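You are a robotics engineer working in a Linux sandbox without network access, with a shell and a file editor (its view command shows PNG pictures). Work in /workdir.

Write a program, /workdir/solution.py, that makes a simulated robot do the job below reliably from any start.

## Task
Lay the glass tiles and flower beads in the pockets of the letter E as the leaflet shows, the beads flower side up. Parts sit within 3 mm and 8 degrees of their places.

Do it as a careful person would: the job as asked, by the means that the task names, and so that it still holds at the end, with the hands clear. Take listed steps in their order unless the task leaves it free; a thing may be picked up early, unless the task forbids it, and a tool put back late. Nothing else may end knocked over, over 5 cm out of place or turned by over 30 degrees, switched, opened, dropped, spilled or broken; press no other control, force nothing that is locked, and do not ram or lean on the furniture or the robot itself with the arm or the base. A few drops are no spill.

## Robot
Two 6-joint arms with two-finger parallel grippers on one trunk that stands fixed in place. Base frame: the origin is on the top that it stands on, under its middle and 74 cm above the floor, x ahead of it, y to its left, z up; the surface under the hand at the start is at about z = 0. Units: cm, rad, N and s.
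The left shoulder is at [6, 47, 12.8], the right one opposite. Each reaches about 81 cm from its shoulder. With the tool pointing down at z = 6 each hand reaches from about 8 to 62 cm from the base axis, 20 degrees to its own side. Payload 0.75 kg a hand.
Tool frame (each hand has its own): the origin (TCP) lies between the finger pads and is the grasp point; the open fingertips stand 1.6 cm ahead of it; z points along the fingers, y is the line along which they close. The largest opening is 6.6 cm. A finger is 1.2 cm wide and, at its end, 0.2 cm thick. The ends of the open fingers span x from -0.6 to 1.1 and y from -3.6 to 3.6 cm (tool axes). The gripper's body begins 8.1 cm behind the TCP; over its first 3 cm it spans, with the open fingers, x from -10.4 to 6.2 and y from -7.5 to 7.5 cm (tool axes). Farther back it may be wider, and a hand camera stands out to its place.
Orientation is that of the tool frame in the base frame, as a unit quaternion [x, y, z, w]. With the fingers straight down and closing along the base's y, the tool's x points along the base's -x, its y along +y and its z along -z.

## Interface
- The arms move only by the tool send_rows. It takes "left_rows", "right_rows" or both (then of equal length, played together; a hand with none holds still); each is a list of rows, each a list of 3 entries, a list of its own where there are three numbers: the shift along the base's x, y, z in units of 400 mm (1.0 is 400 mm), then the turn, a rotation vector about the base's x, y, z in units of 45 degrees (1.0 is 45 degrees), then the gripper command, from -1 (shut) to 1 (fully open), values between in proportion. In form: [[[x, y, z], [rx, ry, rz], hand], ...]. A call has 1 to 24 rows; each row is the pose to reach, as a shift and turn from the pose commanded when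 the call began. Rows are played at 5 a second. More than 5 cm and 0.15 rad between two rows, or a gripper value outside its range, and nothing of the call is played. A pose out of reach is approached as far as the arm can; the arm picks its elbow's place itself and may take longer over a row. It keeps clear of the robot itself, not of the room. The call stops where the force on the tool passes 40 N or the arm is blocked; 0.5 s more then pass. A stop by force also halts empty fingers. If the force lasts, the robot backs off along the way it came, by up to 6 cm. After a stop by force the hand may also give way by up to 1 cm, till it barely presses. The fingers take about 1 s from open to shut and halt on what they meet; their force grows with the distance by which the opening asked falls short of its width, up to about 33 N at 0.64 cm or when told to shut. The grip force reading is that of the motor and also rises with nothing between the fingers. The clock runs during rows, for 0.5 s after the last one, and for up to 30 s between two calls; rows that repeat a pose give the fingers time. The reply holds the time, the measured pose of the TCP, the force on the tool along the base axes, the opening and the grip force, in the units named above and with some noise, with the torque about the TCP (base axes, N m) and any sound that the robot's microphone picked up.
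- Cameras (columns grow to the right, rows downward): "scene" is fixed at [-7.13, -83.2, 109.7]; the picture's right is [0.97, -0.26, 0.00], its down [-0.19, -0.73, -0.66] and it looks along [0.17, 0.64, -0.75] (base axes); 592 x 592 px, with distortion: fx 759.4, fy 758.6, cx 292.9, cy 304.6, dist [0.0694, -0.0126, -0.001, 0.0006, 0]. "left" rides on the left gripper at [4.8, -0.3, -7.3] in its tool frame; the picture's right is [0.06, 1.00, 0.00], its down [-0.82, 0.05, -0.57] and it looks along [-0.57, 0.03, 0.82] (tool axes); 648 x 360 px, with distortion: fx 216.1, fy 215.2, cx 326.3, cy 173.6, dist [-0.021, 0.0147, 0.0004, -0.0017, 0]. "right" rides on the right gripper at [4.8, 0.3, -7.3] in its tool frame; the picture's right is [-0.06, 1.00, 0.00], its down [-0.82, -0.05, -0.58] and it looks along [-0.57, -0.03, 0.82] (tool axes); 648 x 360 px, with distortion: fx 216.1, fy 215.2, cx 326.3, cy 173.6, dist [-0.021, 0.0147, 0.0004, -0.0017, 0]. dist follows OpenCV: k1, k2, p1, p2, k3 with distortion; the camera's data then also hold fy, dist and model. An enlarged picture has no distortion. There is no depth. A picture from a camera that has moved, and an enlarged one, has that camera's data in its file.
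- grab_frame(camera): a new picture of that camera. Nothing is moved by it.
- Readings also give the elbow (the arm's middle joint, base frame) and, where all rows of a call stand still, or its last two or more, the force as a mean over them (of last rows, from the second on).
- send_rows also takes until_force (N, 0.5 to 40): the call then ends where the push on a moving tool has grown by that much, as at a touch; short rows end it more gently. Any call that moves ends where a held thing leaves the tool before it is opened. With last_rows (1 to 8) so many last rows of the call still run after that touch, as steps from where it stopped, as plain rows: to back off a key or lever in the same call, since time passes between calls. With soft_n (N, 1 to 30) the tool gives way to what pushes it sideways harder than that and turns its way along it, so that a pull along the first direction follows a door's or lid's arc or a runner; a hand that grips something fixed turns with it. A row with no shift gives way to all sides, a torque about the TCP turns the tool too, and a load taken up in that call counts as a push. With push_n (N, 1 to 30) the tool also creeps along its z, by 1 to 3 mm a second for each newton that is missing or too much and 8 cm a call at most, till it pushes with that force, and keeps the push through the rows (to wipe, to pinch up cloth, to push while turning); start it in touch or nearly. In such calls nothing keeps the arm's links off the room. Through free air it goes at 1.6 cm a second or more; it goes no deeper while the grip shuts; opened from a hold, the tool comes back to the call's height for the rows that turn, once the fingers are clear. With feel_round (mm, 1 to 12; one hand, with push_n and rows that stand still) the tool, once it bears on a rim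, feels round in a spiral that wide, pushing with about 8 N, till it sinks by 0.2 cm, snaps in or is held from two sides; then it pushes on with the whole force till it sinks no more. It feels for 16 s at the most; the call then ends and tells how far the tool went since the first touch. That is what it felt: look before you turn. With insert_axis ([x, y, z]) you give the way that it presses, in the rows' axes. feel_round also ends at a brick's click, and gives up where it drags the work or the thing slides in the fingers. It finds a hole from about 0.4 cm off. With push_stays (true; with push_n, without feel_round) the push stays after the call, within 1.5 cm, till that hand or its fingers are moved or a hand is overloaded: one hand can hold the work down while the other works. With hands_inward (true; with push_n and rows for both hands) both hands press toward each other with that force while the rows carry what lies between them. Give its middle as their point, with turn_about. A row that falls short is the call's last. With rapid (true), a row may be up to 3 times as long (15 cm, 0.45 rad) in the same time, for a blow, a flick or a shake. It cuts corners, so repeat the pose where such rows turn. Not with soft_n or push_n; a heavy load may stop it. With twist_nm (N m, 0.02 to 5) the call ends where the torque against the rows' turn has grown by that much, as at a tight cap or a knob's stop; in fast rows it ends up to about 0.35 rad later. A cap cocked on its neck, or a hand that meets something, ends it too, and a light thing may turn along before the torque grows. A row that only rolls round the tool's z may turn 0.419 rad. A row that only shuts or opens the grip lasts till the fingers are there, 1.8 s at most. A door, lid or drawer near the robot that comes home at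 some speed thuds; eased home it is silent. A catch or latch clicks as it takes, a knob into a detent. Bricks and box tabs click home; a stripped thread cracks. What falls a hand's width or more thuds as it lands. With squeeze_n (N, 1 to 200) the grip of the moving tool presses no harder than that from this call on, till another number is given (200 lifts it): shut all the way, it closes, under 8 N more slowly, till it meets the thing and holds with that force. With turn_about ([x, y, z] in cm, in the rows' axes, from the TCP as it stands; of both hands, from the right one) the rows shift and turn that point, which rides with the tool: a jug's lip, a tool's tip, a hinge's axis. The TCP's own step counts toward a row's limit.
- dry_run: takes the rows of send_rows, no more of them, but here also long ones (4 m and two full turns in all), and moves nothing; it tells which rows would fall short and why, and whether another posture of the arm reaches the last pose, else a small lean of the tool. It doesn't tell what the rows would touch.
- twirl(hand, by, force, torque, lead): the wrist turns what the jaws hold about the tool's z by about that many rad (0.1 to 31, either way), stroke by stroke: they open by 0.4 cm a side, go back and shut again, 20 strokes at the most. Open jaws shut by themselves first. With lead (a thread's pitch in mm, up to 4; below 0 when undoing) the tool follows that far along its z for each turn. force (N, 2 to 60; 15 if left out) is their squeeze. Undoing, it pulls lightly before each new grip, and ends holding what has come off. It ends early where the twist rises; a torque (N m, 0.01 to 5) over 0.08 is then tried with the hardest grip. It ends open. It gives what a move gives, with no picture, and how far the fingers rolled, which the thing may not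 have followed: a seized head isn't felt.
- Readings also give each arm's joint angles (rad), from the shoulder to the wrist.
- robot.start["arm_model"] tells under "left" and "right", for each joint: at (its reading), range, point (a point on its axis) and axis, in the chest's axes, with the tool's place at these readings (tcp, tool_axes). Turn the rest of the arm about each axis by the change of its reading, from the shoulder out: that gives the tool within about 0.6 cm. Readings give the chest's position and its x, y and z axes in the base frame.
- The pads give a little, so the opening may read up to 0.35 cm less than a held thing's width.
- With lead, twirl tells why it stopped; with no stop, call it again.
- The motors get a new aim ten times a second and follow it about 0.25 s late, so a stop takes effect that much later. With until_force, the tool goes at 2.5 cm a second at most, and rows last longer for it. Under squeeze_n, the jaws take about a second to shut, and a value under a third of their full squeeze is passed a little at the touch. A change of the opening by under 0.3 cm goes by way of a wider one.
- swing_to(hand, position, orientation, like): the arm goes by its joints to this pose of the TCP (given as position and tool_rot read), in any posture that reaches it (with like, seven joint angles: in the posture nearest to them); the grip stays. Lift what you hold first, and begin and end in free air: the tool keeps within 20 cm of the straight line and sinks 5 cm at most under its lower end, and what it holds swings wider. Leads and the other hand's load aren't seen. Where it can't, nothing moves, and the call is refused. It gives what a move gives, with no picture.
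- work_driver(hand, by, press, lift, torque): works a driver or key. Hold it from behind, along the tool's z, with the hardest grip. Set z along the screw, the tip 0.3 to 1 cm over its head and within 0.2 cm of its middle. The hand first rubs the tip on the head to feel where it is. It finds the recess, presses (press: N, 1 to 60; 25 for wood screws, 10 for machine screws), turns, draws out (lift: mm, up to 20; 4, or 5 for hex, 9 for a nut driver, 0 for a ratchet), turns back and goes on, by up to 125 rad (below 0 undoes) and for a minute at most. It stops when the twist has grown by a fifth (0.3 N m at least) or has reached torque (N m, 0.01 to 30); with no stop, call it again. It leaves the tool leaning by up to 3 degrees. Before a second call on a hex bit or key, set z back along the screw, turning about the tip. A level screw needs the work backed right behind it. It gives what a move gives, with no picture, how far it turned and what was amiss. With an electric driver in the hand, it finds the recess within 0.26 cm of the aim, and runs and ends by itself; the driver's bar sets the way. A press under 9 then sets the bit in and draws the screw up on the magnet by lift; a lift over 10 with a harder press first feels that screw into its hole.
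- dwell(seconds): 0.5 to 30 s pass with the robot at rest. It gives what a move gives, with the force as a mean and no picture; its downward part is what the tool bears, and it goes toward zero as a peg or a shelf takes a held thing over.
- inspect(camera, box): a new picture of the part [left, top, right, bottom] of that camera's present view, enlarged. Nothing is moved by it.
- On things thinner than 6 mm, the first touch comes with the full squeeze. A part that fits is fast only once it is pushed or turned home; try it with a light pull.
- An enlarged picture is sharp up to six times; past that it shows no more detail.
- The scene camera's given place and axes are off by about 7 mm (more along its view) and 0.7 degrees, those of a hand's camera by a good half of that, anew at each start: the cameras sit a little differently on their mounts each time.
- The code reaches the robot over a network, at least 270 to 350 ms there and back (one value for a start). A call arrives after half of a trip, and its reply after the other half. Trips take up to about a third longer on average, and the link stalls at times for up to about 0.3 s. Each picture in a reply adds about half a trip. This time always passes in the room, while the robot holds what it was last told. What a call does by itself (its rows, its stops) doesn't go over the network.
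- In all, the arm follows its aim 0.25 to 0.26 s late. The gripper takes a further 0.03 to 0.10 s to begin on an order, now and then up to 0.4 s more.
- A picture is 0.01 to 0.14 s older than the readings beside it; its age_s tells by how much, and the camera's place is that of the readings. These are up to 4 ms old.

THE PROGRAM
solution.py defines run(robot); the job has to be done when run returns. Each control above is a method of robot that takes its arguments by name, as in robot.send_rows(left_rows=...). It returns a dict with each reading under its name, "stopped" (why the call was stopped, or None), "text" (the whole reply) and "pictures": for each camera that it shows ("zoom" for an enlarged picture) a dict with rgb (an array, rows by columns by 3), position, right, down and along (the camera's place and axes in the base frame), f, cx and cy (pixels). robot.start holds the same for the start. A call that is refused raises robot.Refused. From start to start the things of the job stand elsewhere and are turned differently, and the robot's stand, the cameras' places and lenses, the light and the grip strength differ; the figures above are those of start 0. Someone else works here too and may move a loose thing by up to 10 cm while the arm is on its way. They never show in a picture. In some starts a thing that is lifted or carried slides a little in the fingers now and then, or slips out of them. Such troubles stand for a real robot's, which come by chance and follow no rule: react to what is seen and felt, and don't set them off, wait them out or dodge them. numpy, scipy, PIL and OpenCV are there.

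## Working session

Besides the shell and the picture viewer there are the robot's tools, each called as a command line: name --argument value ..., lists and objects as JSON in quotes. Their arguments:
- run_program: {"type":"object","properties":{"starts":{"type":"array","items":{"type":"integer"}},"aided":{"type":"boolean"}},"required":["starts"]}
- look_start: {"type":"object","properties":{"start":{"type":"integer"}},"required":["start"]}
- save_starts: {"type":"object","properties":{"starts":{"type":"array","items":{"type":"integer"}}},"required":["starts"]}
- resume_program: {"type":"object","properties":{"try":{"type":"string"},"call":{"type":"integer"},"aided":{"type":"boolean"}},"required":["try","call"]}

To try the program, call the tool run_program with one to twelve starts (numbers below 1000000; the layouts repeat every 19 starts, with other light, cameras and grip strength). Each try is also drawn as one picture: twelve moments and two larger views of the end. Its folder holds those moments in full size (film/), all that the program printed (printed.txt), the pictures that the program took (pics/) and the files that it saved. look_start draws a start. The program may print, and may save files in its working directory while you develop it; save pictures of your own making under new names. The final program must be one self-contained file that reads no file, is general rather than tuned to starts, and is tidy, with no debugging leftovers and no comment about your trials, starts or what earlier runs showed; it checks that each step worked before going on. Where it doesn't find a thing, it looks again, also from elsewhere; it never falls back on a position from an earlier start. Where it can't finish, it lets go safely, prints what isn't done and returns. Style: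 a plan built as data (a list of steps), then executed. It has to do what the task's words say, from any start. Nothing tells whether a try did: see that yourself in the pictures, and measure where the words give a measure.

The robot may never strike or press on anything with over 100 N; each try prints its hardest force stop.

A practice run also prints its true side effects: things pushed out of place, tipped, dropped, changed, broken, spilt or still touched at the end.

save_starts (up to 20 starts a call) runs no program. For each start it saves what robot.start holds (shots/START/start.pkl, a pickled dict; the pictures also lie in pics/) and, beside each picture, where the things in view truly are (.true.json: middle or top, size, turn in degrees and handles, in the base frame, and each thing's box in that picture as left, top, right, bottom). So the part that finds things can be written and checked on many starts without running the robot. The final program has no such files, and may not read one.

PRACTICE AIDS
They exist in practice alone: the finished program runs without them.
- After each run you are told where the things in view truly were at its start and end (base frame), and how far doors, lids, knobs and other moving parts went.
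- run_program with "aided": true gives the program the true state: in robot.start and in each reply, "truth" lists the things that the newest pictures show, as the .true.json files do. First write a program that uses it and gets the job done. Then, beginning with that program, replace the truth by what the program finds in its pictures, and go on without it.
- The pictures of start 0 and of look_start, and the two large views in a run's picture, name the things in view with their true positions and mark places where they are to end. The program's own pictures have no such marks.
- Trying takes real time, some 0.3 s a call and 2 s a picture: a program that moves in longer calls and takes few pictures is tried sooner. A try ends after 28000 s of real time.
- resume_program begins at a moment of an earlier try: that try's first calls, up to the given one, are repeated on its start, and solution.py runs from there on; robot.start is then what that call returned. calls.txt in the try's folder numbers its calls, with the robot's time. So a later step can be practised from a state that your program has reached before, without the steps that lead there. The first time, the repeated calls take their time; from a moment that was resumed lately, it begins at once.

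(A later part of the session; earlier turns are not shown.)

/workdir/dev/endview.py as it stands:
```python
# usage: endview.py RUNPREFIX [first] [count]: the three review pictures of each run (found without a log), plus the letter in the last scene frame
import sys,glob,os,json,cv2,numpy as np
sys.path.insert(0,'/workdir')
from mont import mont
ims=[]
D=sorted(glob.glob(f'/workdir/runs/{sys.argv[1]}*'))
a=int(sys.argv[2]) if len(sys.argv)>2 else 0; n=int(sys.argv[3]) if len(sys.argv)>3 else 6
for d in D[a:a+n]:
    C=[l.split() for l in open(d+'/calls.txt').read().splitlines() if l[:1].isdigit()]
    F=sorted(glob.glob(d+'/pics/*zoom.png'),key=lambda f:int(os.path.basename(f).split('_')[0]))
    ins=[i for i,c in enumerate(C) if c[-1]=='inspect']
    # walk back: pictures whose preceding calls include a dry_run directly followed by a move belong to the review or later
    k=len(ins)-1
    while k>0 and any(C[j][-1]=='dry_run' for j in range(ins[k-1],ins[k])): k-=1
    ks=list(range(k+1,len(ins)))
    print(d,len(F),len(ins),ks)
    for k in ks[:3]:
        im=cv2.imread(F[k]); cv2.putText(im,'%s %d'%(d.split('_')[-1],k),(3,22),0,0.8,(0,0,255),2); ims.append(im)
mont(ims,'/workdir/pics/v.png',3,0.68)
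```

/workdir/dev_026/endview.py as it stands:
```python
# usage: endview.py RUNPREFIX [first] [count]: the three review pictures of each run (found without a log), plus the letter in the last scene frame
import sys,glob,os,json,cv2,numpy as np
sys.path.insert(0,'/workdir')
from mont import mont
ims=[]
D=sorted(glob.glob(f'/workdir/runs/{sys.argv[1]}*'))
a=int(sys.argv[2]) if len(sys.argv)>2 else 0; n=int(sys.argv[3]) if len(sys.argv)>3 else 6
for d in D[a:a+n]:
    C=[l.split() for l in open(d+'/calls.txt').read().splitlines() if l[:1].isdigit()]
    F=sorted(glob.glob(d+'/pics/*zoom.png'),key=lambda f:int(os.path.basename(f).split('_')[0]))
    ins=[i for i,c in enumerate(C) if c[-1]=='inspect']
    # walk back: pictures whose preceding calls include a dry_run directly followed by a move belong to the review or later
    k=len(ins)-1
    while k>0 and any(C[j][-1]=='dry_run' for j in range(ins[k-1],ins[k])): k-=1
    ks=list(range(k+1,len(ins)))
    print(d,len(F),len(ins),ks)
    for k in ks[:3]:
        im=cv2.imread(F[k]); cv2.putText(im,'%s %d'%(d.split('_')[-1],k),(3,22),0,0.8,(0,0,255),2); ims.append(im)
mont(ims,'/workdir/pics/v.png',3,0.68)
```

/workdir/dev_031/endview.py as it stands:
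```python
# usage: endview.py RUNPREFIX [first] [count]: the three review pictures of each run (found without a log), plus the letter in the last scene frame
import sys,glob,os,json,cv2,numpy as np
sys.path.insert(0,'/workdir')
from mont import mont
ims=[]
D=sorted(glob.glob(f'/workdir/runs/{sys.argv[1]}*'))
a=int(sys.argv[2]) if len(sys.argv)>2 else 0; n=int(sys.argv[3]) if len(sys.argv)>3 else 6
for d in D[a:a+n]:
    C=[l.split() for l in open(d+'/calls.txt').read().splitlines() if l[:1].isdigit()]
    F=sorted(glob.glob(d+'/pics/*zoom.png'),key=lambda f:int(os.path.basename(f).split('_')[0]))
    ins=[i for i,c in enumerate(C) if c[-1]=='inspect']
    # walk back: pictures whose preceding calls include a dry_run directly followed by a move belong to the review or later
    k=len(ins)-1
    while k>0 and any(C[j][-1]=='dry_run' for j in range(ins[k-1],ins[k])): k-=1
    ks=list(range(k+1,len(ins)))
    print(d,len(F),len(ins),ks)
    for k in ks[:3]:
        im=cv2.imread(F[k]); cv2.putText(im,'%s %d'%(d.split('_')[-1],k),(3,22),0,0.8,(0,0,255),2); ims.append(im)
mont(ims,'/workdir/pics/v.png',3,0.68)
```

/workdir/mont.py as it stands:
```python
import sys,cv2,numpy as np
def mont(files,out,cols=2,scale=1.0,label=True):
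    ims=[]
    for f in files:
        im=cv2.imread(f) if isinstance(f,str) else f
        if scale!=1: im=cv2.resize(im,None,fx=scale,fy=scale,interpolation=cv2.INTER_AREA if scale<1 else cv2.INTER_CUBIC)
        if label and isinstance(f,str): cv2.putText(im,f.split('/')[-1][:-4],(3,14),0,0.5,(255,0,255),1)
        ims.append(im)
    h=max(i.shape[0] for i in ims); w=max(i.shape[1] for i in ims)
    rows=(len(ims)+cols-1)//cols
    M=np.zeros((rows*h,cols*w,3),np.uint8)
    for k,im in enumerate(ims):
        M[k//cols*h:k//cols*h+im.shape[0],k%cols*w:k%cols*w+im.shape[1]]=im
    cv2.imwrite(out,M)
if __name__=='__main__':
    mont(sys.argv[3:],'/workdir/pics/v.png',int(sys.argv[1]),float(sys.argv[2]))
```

```bash
cd /workdir && python3 dev/endview.py 039 0 6; cp pics/v.png pics/v1.png; python3 dev/endview.py 039 6 6; ls runs | tail -15; ls runs/039_start300009; head -40 runs/039_start300009/printed.txt | cut -c1-200
```

```text
/workdir/runs/039_start200004 203 203 [198, 199, 200, 201, 202]
/workdir/runs/039_start300001 192 192 [188, 189, 190, 191]
/workdir/runs/039_start300003 200 200 [196, 197, 198, 199]
/workdir/runs/039_start300005 178 178 [173, 174, 175, 176, 177]
/workdir/runs/039_start300007 195 195 [190, 191, 192, 193, 194]
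/workdir/runs/039_start300009 220 220 [215, 216, 217, 218, 219]
/workdir/runs/039_start300011 190 190 [182, 183, 184, 185, 186, 187, 188, 189]
/workdir/runs/039_start300013 200 200 [196, 197, 198, 199]
/workdir/runs/039_start300015 187 187 [183, 184, 185, 186]
/workdir/runs/039_start300017 184 184 [179, 180, 181, 182, 183]
/workdir/runs/039_start300020 219 219 [212, 213, 214, 215, 216, 217, 218]
/workdir/runs/039_start300039 220 220 [214, 215, 216, 217, 218, 219]
038_start200004
038_start200012
038_start200013
039_start200004
039_start300001
039_start300003
039_start300005
039_start300007
039_start300009
039_start300011
039_start300013
039_start300015
039_start300017
039_start300020
039_start300039
calls.txt
film
film.png
log.pkl
log.txt
pics
printed.txt
solution.py
```

View /workdir/pics/v1.png

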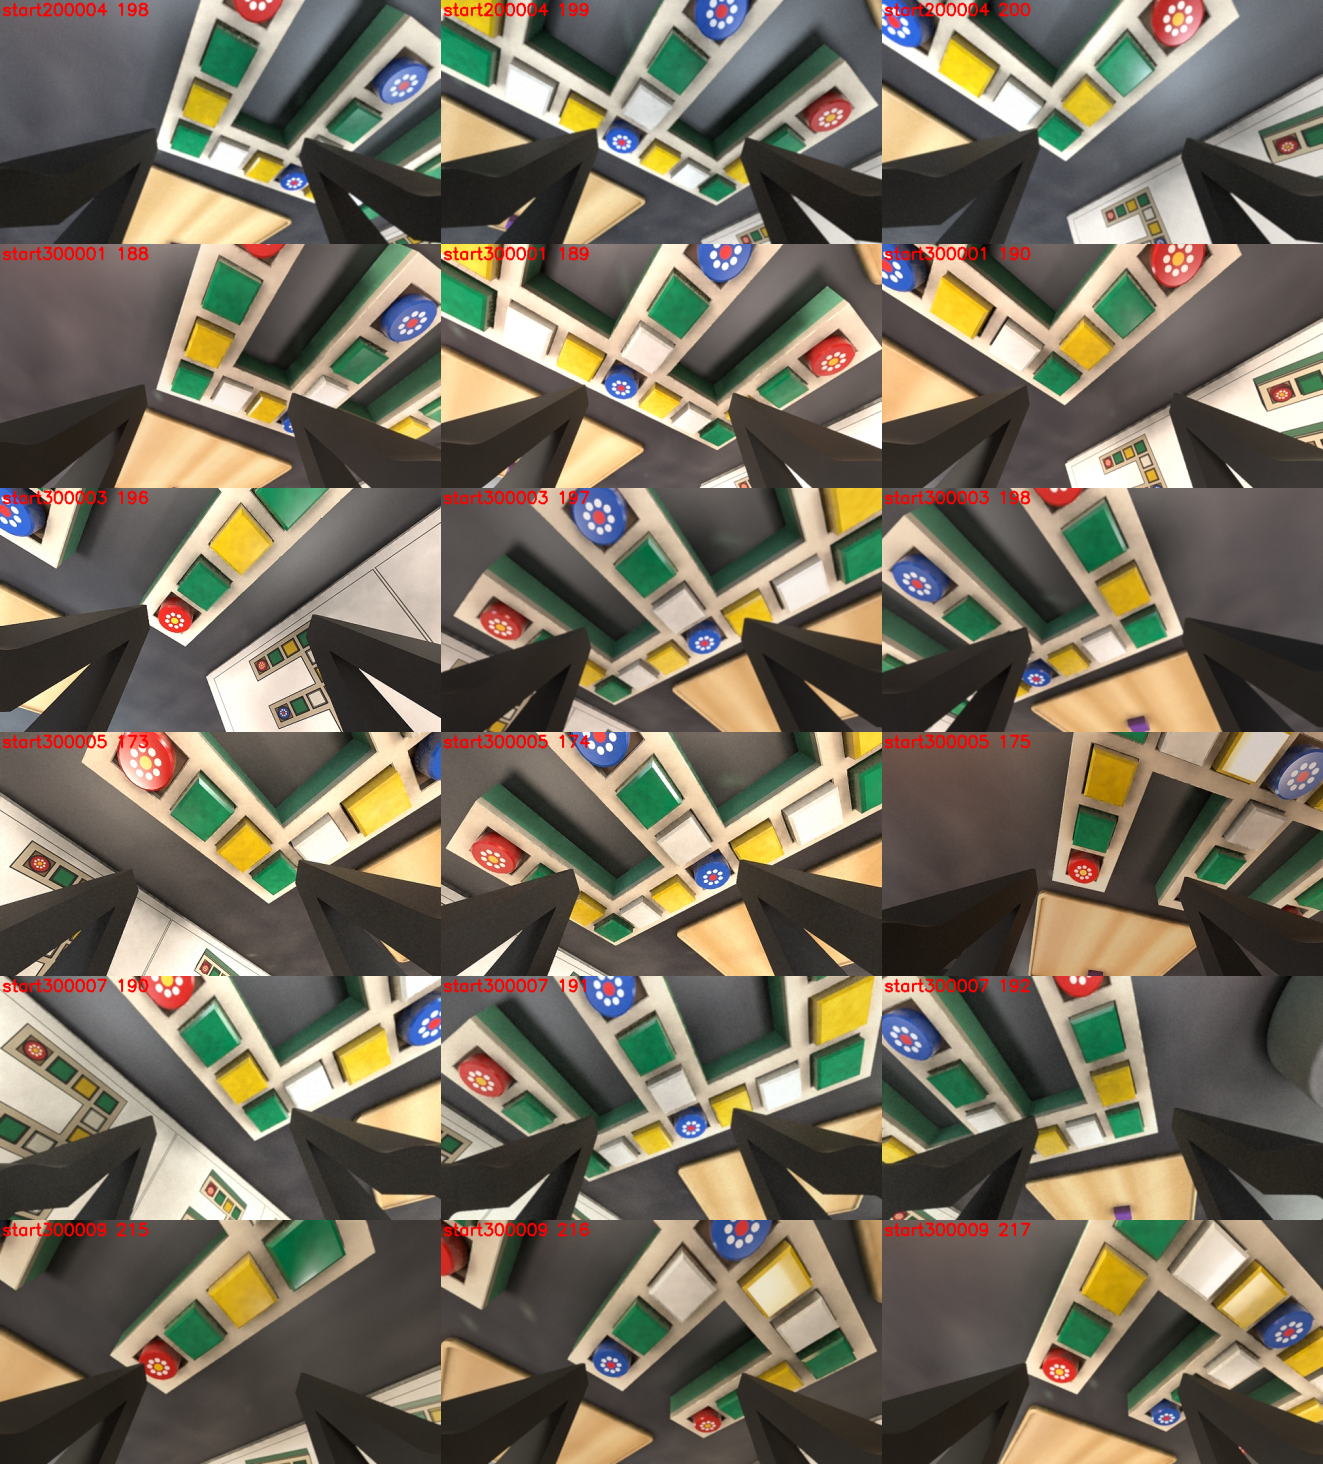

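View /workdir/pics/v.png

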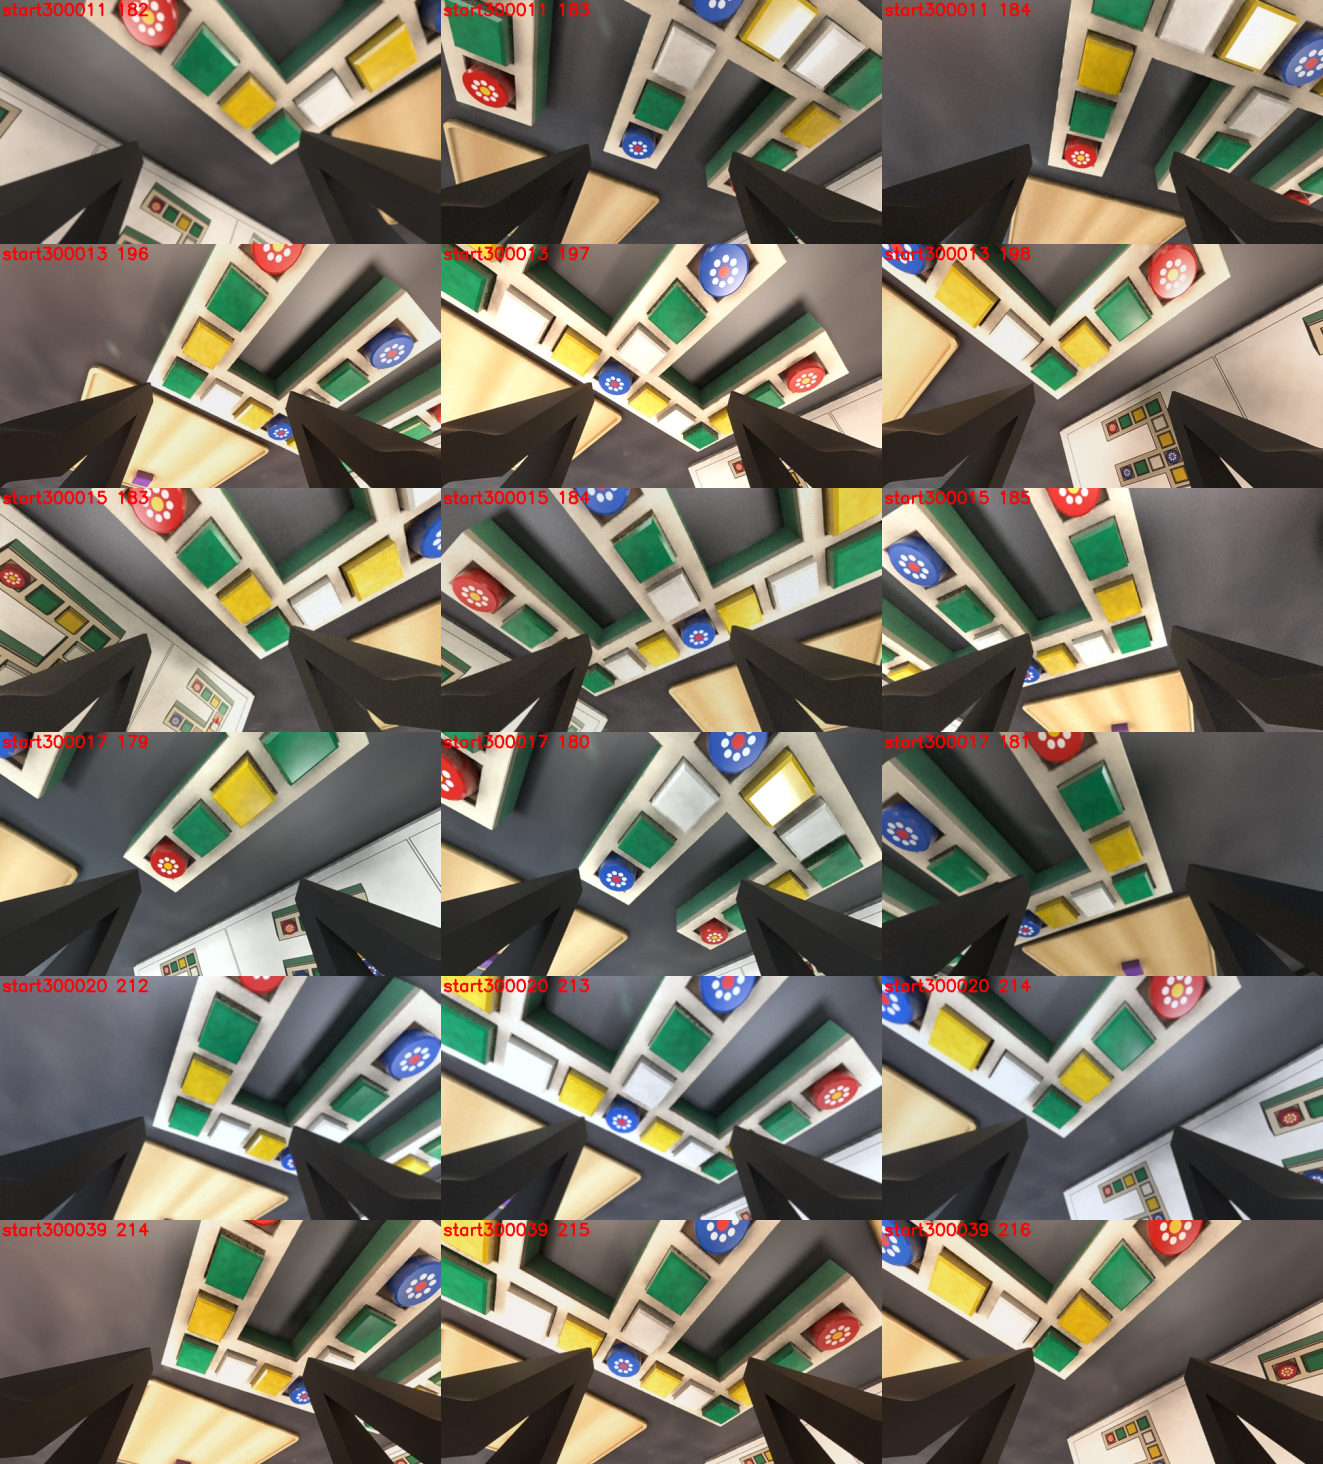

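```bash
cd /workdir && cp -r dev dev_039 && cat build.py && python3 build.py final && python3 dev/lint.py; wc solution.py; sed -n 1,330p solution.py
```

```text
import sys,re
final='final' in sys.argv
parts='p0_head p1_geom p2_vision p3_models p3b_parts p4_arm p5_table p6_job'.split()
text='\n\n\n'.join(open(f'/workdir/dev/{p}.py').read().strip('\n') for p in parts)+'\n'
if final:
    text=''.join(l for l in text.splitlines(True) if not l.rstrip().endswith('# DEV'))
else:
    text+=open('/workdir/dev/p9_dev.py').read()
    for a in sys.argv[1:]:
        if a.endswith('.py'): text+='\n'+open(a).read()
compile(text,'solution.py','exec')
open('/workdir/solution.py','w').write(text)
print(len(text.splitlines()),'lines')
1822 lines
unused local fit_leaflet ranges
unused local lambda T
unused local finger_bodies width
unused local fit_fingers sight
unused local fit_fingers start
unused local lambda T
unused local fit_lying shape
unused local fit_lying hidden
unused local fit_anyhow ranges
unused local spots step
unused local letter_guesses pale
unused local sweep goal
unused local sweep start
unused local misses back
unused local hand_points opening
unused local places colour
unused local obstacles letter
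unused local routes lack
unused local routes lift
unused local routes inner
unused local routes outer
unused local view target
unused local view height
unused local view turn
unused local view slant
unused local view lack
unused local listed colour
unused local measure spans
unused local choose picks
unused local choose drop
unused local verdicts letter
unused globals ['run']
unused attrs []
self attrs undefined set()
longest [(128, 1238), (131, 559), (132, 299), (132, 544), (135, 562)]
 1822 11912 94687 solution.py
"""Lay the tiles and flower beads into the pockets of the letter E.

Lengths are in cm, angles in rad, and poses are 4 x 4 matrices.
"""
from collections import namedtuple
from contextlib import suppress
from functools import lru_cache, partial
from itertools import islice, product

import cv2
import numpy as np
from numpy.linalg import inv, norm
from scipy.optimize import least_squares, linear_sum_assignment
from scipy.spatial.transform import Rotation


# ------------------------------------------------------------------ geometry

def pose(rot=np.eye(3), at=(0, 0, 0)):
    T = np.eye(4)
    T[:3, :3], T[:3, 3] = rot, at
    return T


def shift(x=0.0, y=0.0, z=0.0):
    return pose(at=(x, y, z))


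def carry(T, points):
    return np.asarray(points, float) @ T[:3, :3].T + T[:3, 3]


def rot_y(a):
    return np.array([[np.cos(a), 0, np.sin(a)], [0, 1, 0], [-np.sin(a), 0, np.cos(a)]])


def rot_z(a):
    return np.array([[np.cos(a), -np.sin(a), 0], [np.sin(a), np.cos(a), 0], [0, 0, 1]])


def rotvec(R):
    return Rotation.from_matrix(R).as_rotvec()


def twist(v):
    """The pose of a shift v[:3] and a rotation vector v[3:]."""
    return pose(Rotation.from_rotvec(v[3:]).as_matrix(), v[:3])


def untwist(T):
    return np.r_[T[:3, 3], rotvec(T[:3, :3])]


def wrap(a, period=2 * np.pi):
    return (a + period / 2) % period - period / 2


def yaw_of(T):
    return np.arctan2(-T[0, 1], T[1, 1])


def tilt_of(T):
    return np.arccos(np.clip(T[2, 2], -1, 1))


def flat(x, y, z, yaw):
    return pose(rot_z(yaw), (x, y, z))


def level(T, z=None):
    return flat(T[0, 3], T[1, 3], T[2, 3] if z is None else z, yaw_of(T))


def apart(a, b):
    """The level distance between two poses."""
    return norm((a - b)[:2, 3])


def turned_like(T, yaw, period):
    """The same pose of a symmetric thing, with its frame turned as near as can be to a yaw."""
    return T @ flat(0, 0, 0, period * np.round(wrap(yaw - yaw_of(T)) / period))


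def pointing(at, yaw, lean=0.0):
    """A hand pointing down; with a lean it points towards its yaw and away from its camera."""
    return pose(rot_z(yaw) @ rot_y(np.pi - lean), at)


def grid(*axes):
    return np.stack(np.meshgrid(*axes, indexing='ij'), -1).reshape(-1, len(axes))


# ------------------------------------------------------------------ pictures and edge fitting

class Picture:
    """An undistorted picture with the pose of its camera."""

    def __init__(self, data):
        self.rgb = np.ascontiguousarray(data['rgb'])
        self.f, self.centre = data['f'], np.array([data['cx'], data['cy']])
        axes = np.array([data['right'], data['down'], data['along']]).T
        self.pose = pose(Rotation.from_matrix(axes).as_matrix(), data['position'])
        self.soft = cv2.GaussianBlur(self.rgb.astype(np.float32) + 15, (0, 0), 0.8)
        self.log, self.fingers = np.log(self.soft), []

    def pixels(self, points):
        """Pixels of points that are given in the camera's frame."""
        return points[..., :2] / np.maximum(points[..., 2:], 0.5) * self.f + self.centre

    def grounded(self, T, z):
        """A pose in the camera's frame, moved along the line of sight to a known height and levelled."""
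        sight = self.pose[:3, :3] @ T[:3, 3]
        return flat(*self.pose[:3, 3] + sight * (z - self.pose[2, 3]) / sight[2], yaw_of(self.pose @ T))

    def inside(self, uv, border=3):
        high, wide = self.rgb.shape[:2]
        return ((uv >= border) & (uv < [wide - border, high - border])).all(-1)

    def mask(self, bodies, grow=0):
        """Pixels covered by convex bodies, each given by its corners in the camera's frame."""
        mask = np.zeros(self.rgb.shape[:2], np.uint8)
        for corners in bodies:
            ahead, behind = corners[corners[:, 2] > 1], corners[corners[:, 2] <= 1]
            cuts = [a + (b - a) * (a[2] - 1) / (a[2] - b[2]) for a, b in product(ahead, behind)]
            if len(ahead):
                cv2.fillConvexPoly(mask, cv2.convexHull(np.round(self.pixels(np.vstack([ahead] + cuts))).astype(np.int32)), 1)
        return cv2.dilate(mask, np.ones((2 * grow + 1,) * 2, np.uint8))


def sample(image, uv):
    """Values of an image at an array of pixels."""
    rows = np.asarray(uv, np.float32).reshape(-1, 2)
    padded = np.resize(rows, (len(rows) // 512 + 1, 512, 2))
    values = cv2.remap(image, padded, None, cv2.INTER_LINEAR, borderMode=cv2.BORDER_REPLICATE)
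    return values.reshape(-1, *image.shape[2:])[:len(rows)].reshape(*uv.shape[:-1], *image.shape[2:])


def along(corners, step, margin, closed=True):
    """Points on a polyline as rows of position and direction."""
    corners = np.asarray(corners, float)
    rows = []
    for a, b in zip(corners, np.roll(corners, -1, 0) if closed else corners[1:]):
        length = norm(b - a)
        count = max(int(length / step), 1)
        spots = np.linspace(margin, length - margin, count) if count > 1 else [length / 2]
        rows += [np.r_[a + (b - a) * s / length, (b - a) / length] for s in spots]
    return np.array(rows)


def project_edges(pic, poses, edges):
    """Camera-frame points, pixels and picture normals of edge points, for one pose or many."""
    turn = np.swapaxes(poses[..., :3, :3], -1, -2)
    points = edges[:, :3] @ turn + poses[..., None, :3, 3]
    uv = pic.pixels(points)
    step = pic.pixels(points + 0.01 * edges[:, 3:] @ turn) - uv
    normal = step[..., ::-1] * [-1, 1] / (norm(step, axis=-1, keepdims=True) + 1e-9)
    return points, uv, normal


def contrast(before, after, sided):
    """Strength of an edge. A sided one must be brighter on its left; any other only has to differ."""
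    step = before - after
    return 0.7 * step[..., 2] + 0.3 * step[..., 1] if sided else np.sqrt((step ** 2).mean(-1))


def nearby(T, spans, steps):
    """Poses round T, shifted along its x and y, raised along the line of sight and turned."""
    offsets = grid(*[np.arange(-int(span / step), int(span / step) + 1) * step for span, step in zip(spans, steps)])
    sight = inv(T)[:3, 3]
    poses = np.tile(np.eye(4), (len(offsets), 1, 1))
    poses[:, :3, :3] = Rotation.from_euler('z', offsets[:, 3:]).as_matrix()
    poses[:, :3, 3] = offsets[:, :3] * [1, 1, 0] + offsets[:, 2:3] * sight / max(sight[2], 1)
    return T @ poses, offsets


def score_poses(pic, poses, edges, reach, cap, sided=False, hidden=None):
    """Mean edge strength, capped per point, for each of many poses in the camera's frame."""
    image = cv2.GaussianBlur(pic.log, (0, 0), 0.5 * reach)
    scores = []
    for first in range(0, len(poses), 2000):
        _, uv, normal = project_edges(pic, poses[first:first + 2000], edges)
        strength = contrast(sample(image, uv - reach * normal), sample(image, uv + reach * normal), sided)
        seen = pic.inside(uv) if hidden is None else pic.inside(uv) & (sample(hidden, uv) == 0)
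        scores.append(np.where(seen, np.tanh(strength / cap), 0.2).mean(1))
    return np.concatenate(scores)


def best_apart(poses, scores, count, spacing):
    """The best poses that lie some way from each other."""
    for _ in range(count):
        best = poses[np.argmax(scores)]
        scores = np.where(norm(poses[:, :3, 3] - best[:3, 3], axis=1) < spacing, -1, scores)
        yield best


Fit = namedtuple('Fit', 'pose found share score')


def fit_edges(pic, start, model, sigma, ranges, floor, sided=False, hidden=None, prior=None):
    """Pull a model's pose in the camera's frame onto the picture's edges.

    model(pose) gives the edge points that face the camera. sigma says how far each of the six
    freedoms, in the axes of the prior pose, is expected to stray from that pose.
    """
    T, prior = start, start if prior is None else prior
    stiffness = np.diag(1 / np.square(sigma))
    for reach in ranges:
        points, uv, normal = project_edges(pic, T, model(T))
        seen = pic.inside(uv) & (points[:, 2] > 1)
        if hidden is not None:
            seen &= sample(hidden, uv) == 0
        if seen.sum() < 8:
            return Fit(T, 0, 0.0, 0.0)
        points, uv, normal = points[seen], uv[seen], normal[seen]
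        steps = np.arange(-reach - 1.5, reach + 1.6, 0.5)
        profile = sample(pic.soft, uv[:, None] + steps[:, None] * normal[:, None])
        profile /= profile.mean(1, keepdims=True)
        strength, steps = contrast(profile[:, :-4], profile[:, 4:], sided), steps[3:-3]
        low, mid, high = strength[:, :-2], strength[:, 1:-1], strength[:, 2:]
        peaks = np.where((mid >= low) & (mid >= high) & (mid > floor), np.tanh(mid / (4 * floor)) + 0.2 * mid, 0)
        best = np.arange(len(uv)), np.argmax(peaks * np.exp(-(steps / reach) ** 2), 1)
        bend = np.minimum(low[best] + high[best] - 2 * mid[best], -1e-6)
        offset = steps[best[1]] + np.clip(0.25 * (low[best] - high[best]) / bend, -0.25, 0.25)
        found = peaks[best] > 0
        pull = pic.f / points[:, 2:] * np.c_[normal, -(normal * points[:, :2]).sum(1) / points[:, 2]]
        J = np.c_[pull @ prior[:3, :3], np.cross(points - T[:3, 3], pull) @ prior[:3, :3]]
        away, move = untwist(inv(prior) @ T), np.zeros(6)
        for width in (0.6, 0.4, 0.3, 0.25, 0.25):
            weight = found / (1 + ((offset - J @ move) / (width * reach)) ** 2) ** 2 / (0.4 * reach) ** 2
            information = J.T @ (J * weight[:, None]) + stiffness
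            move = np.linalg.solve(information, J.T @ (weight * offset) - stiffness @ away)
        local = inv(prior) @ T
        T = prior @ pose(twist(move)[:3, :3] @ local[:3, :3], local[:3, 3] + move[:3])
    miss = np.where(found, np.abs(offset - J @ move), np.inf)
    return Fit(T, int((miss < 1).sum()), np.mean(miss < 1), np.mean(np.exp(-miss ** 2) * np.tanh(mid[best] / (3 * floor))))


# ------------------------------------------------------------------ the letter

SQUARE = np.array([(-1, -1, 0), (1, -1, 0), (1, 1, 0), (-1, 1, 0)], float)
POCKETS = [(row, col) for row in range(7) for col in range(4) if col == 0 or row % 3 == 0]
LETTER_TOP, POCKET_HALF, POCKET_DEPTH = 2.5, 1.2, 0.45
OUTLINE = np.array([(-6.6, -11.1, 0), (6.6, -11.1, 0), (6.6, -6.9, 0), (-2.4, -6.9, 0), (-2.4, -2.1, 0),
                    (6.6, -2.1, 0), (6.6, 2.1, 0), (-2.4, 2.1, 0), (-2.4, 6.9, 0), (6.6, 6.9, 0),
                    (6.6, 11.1, 0), (-6.6, 11.1, 0)])


def pocket_at(pocket):
    """The middle of a pocket's rim in the letter's frame, whose origin is the middle of its top."""
    return np.array([-4.5 + 3 * pocket[1], 9.0 - 3 * pocket[0], 0])


def seat_in_letter(pocket):
    return shift(*pocket_at(pocket) - [0, 0, POCKET_DEPTH])


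LETTER_BARS = [np.array([(x, y, z) for x in xs for y in ys for z in (-LETTER_TOP, 0)])
               for xs, ys in (((-6.6, -2.4), (-11.1, 11.1)), ((-6.6, 6.6), (-11.1, -6.9)),
                              ((-6.6, 6.6), (-2.1, 2.1)), ((-6.6, 6.6), (6.9, 11.1)))]
OUTER_EDGES = along(OUTLINE, 0.3, 0.2)
LETTER_EDGES = np.vstack([OUTER_EDGES] + [along(pocket_at(p) + POCKET_HALF * SQUARE[::-1], 0.3, 0.25) for p in POCKETS])


def letter_edges(T, filled):
    """The crisp edges: rims whose wall is turned away, and both borders of the pale band on the outer walls."""
    camera = inv(T)[:3, 3]
    view = camera - LETTER_EDGES[:, :3]
    facing = (view * np.cross(LETTER_EDGES[:, 3:], [0, 0, 1])).sum(1) / norm(view, axis=1)
    band = OUTER_EDGES[facing[:len(OUTER_EDGES)] > 0.2]
    edges = np.vstack([LETTER_EDGES[facing < 0], band[::2] - [0, 0, 0.55, 0, 0, 0], band[1::2]])
    for pocket in filled:
        for z in (0.1, 0.45, 0.8):
            sight = edges[:, :3] + (camera - edges[:, :3]) * (z - edges[:, 2:3]) / (camera[2] - edges[:, 2:3])
            edges = edges[np.abs(sight - pocket_at(pocket))[:, :2].max(1) > POCKET_HALF + 0.1]
    return edges


def looked_at(letter):
    """The point of the letter that lies about in the middle of the picture."""
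    aim = inv(letter) @ shift(0, -0.2 * letter[2, 3], letter[2, 3])
    return shift(*np.clip(aim[:2, 3], [-6, -10], [6, 10]))


def fit_letter(pic, guess, doubt, hidden, filled=()):
    """The letter's pose in the camera's frame, looked for within doubt cm of a guess."""
    pivot = looked_at(guess)
    per_cm = pic.f / norm((guess @ pivot)[:3, 3])
    step, careful = max(0.2, doubt / 10), doubt > 0.7
    poses = nearby(guess @ pivot, (doubt, doubt, 0, 0.11 * careful), (step, step, 1, 0.05))[0] @ inv(pivot)
    edges = letter_edges(guess, filled)
    scores = score_poses(pic, poses, edges[::2], max(1.5, 0.8 * step * per_cm), 0.4, True, hidden)
    sigma = [2, 2, 1, 0.08, 0.08, 0.1] if careful else [0.15, 0.15, 0.03, 0.008, 0.008, 0.03]
    ranges = [max(least, r * per_cm) for least, r in ((3, 0.4), (3, 0.25), (3, 0.15), (3, 0.08), (2, 0), (2, 0))]
    model = partial(letter_edges, filled=filled)
    fits = [fit_edges(pic, guess, model, sigma, ranges[first:], 0.1, True, hidden) for first in (2, 0)]
    for start in best_apart(poses, scores, 4 if careful else 1, 0.6):
        fits.append(fit_edges(pic, start, model, sigma, ranges, 0.1, True, hidden))
    best = max(fits, key=lambda fit: fit.found * fit.share * max(0.85, 1 - 0.3 * norm(((fit.pose - guess) @ pivot)[:3, 3])))
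    return best if careful else fit_edges(pic, best.pose, model, [0.1, 0.1, 0.3, 0.015, 0.015, 0.03], ranges[2:], 0.1, True, hidden)


def seek_letter(pic, guess, doubt, hidden, filled=()):
    """As fit_letter, but also at other heights and tilts, for a camera whose own pose is in doubt."""
    pivot, fits = looked_at(guess), []
    for roll, pitch, height in sorted(grid(*3 * [(0, 1, -1)]), key=norm):
        start = guess @ pivot @ twist([0, 0, 0.8 * height, 0.055 * roll, 0.055 * pitch, 0]) @ inv(pivot)
        fits.append(fit_letter(pic, start, doubt, hidden, filled))
        if fits[-1].share > 0.85:
            break
    return max(fits, key=lambda fit: fit.found * fit.share)


# ------------------------------------------------------------------ the leaflet
# It leans back on a prop. Its frame lies in the middle of its front edge, with x to its back.

LEAFLET_HALF, LEAFLET_DEEP, LEAFLET_HIGH, LEAFLET_RUN = 21.0, 19.3, 26.4, 15.25
LEAFLET = np.array([(0, 1, 0), (0, -1, 0), (LEAFLET_RUN, -1, LEAFLET_HIGH), (LEAFLET_RUN, 1, LEAFLET_HIGH),
                    (LEAFLET_DEEP, 1, 0), (LEAFLET_DEEP, -1, 0)]) * [1, LEAFLET_HALF, 1]


def fit_leaflet(pic, guess, doubt, hidden):
    """The leaflet's pose in the camera's frame, looked for within doubt cm of a guess."""
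    edges, per_cm = along(LEAFLET[:4], 0.7, 0.5), pic.f / norm(guess[:3, 3])
    poses = nearby(guess, (doubt, doubt, 0, doubt / 50), (1.2, 1.5, 1, 0.05))[0]
    scores = score_poses(pic, poses, edges[::3], per_cm, 0.6, True, hidden)
    ranges = [max(least, r * per_cm) for least, r in ((4, 1.8), (3, 1.0), (3, 0.5), (2, 0), (2, 0))]
    fits = [fit_edges(pic, start, lambda T: edges, [3, 3, 0.2, 0.01, 0.01, 0.1], ranges, 0.1, True, hidden)
            for start in best_apart(poses, scores, 5, 2.5)]
    return max(fits, key=lambda fit: fit.found * fit.share)
```

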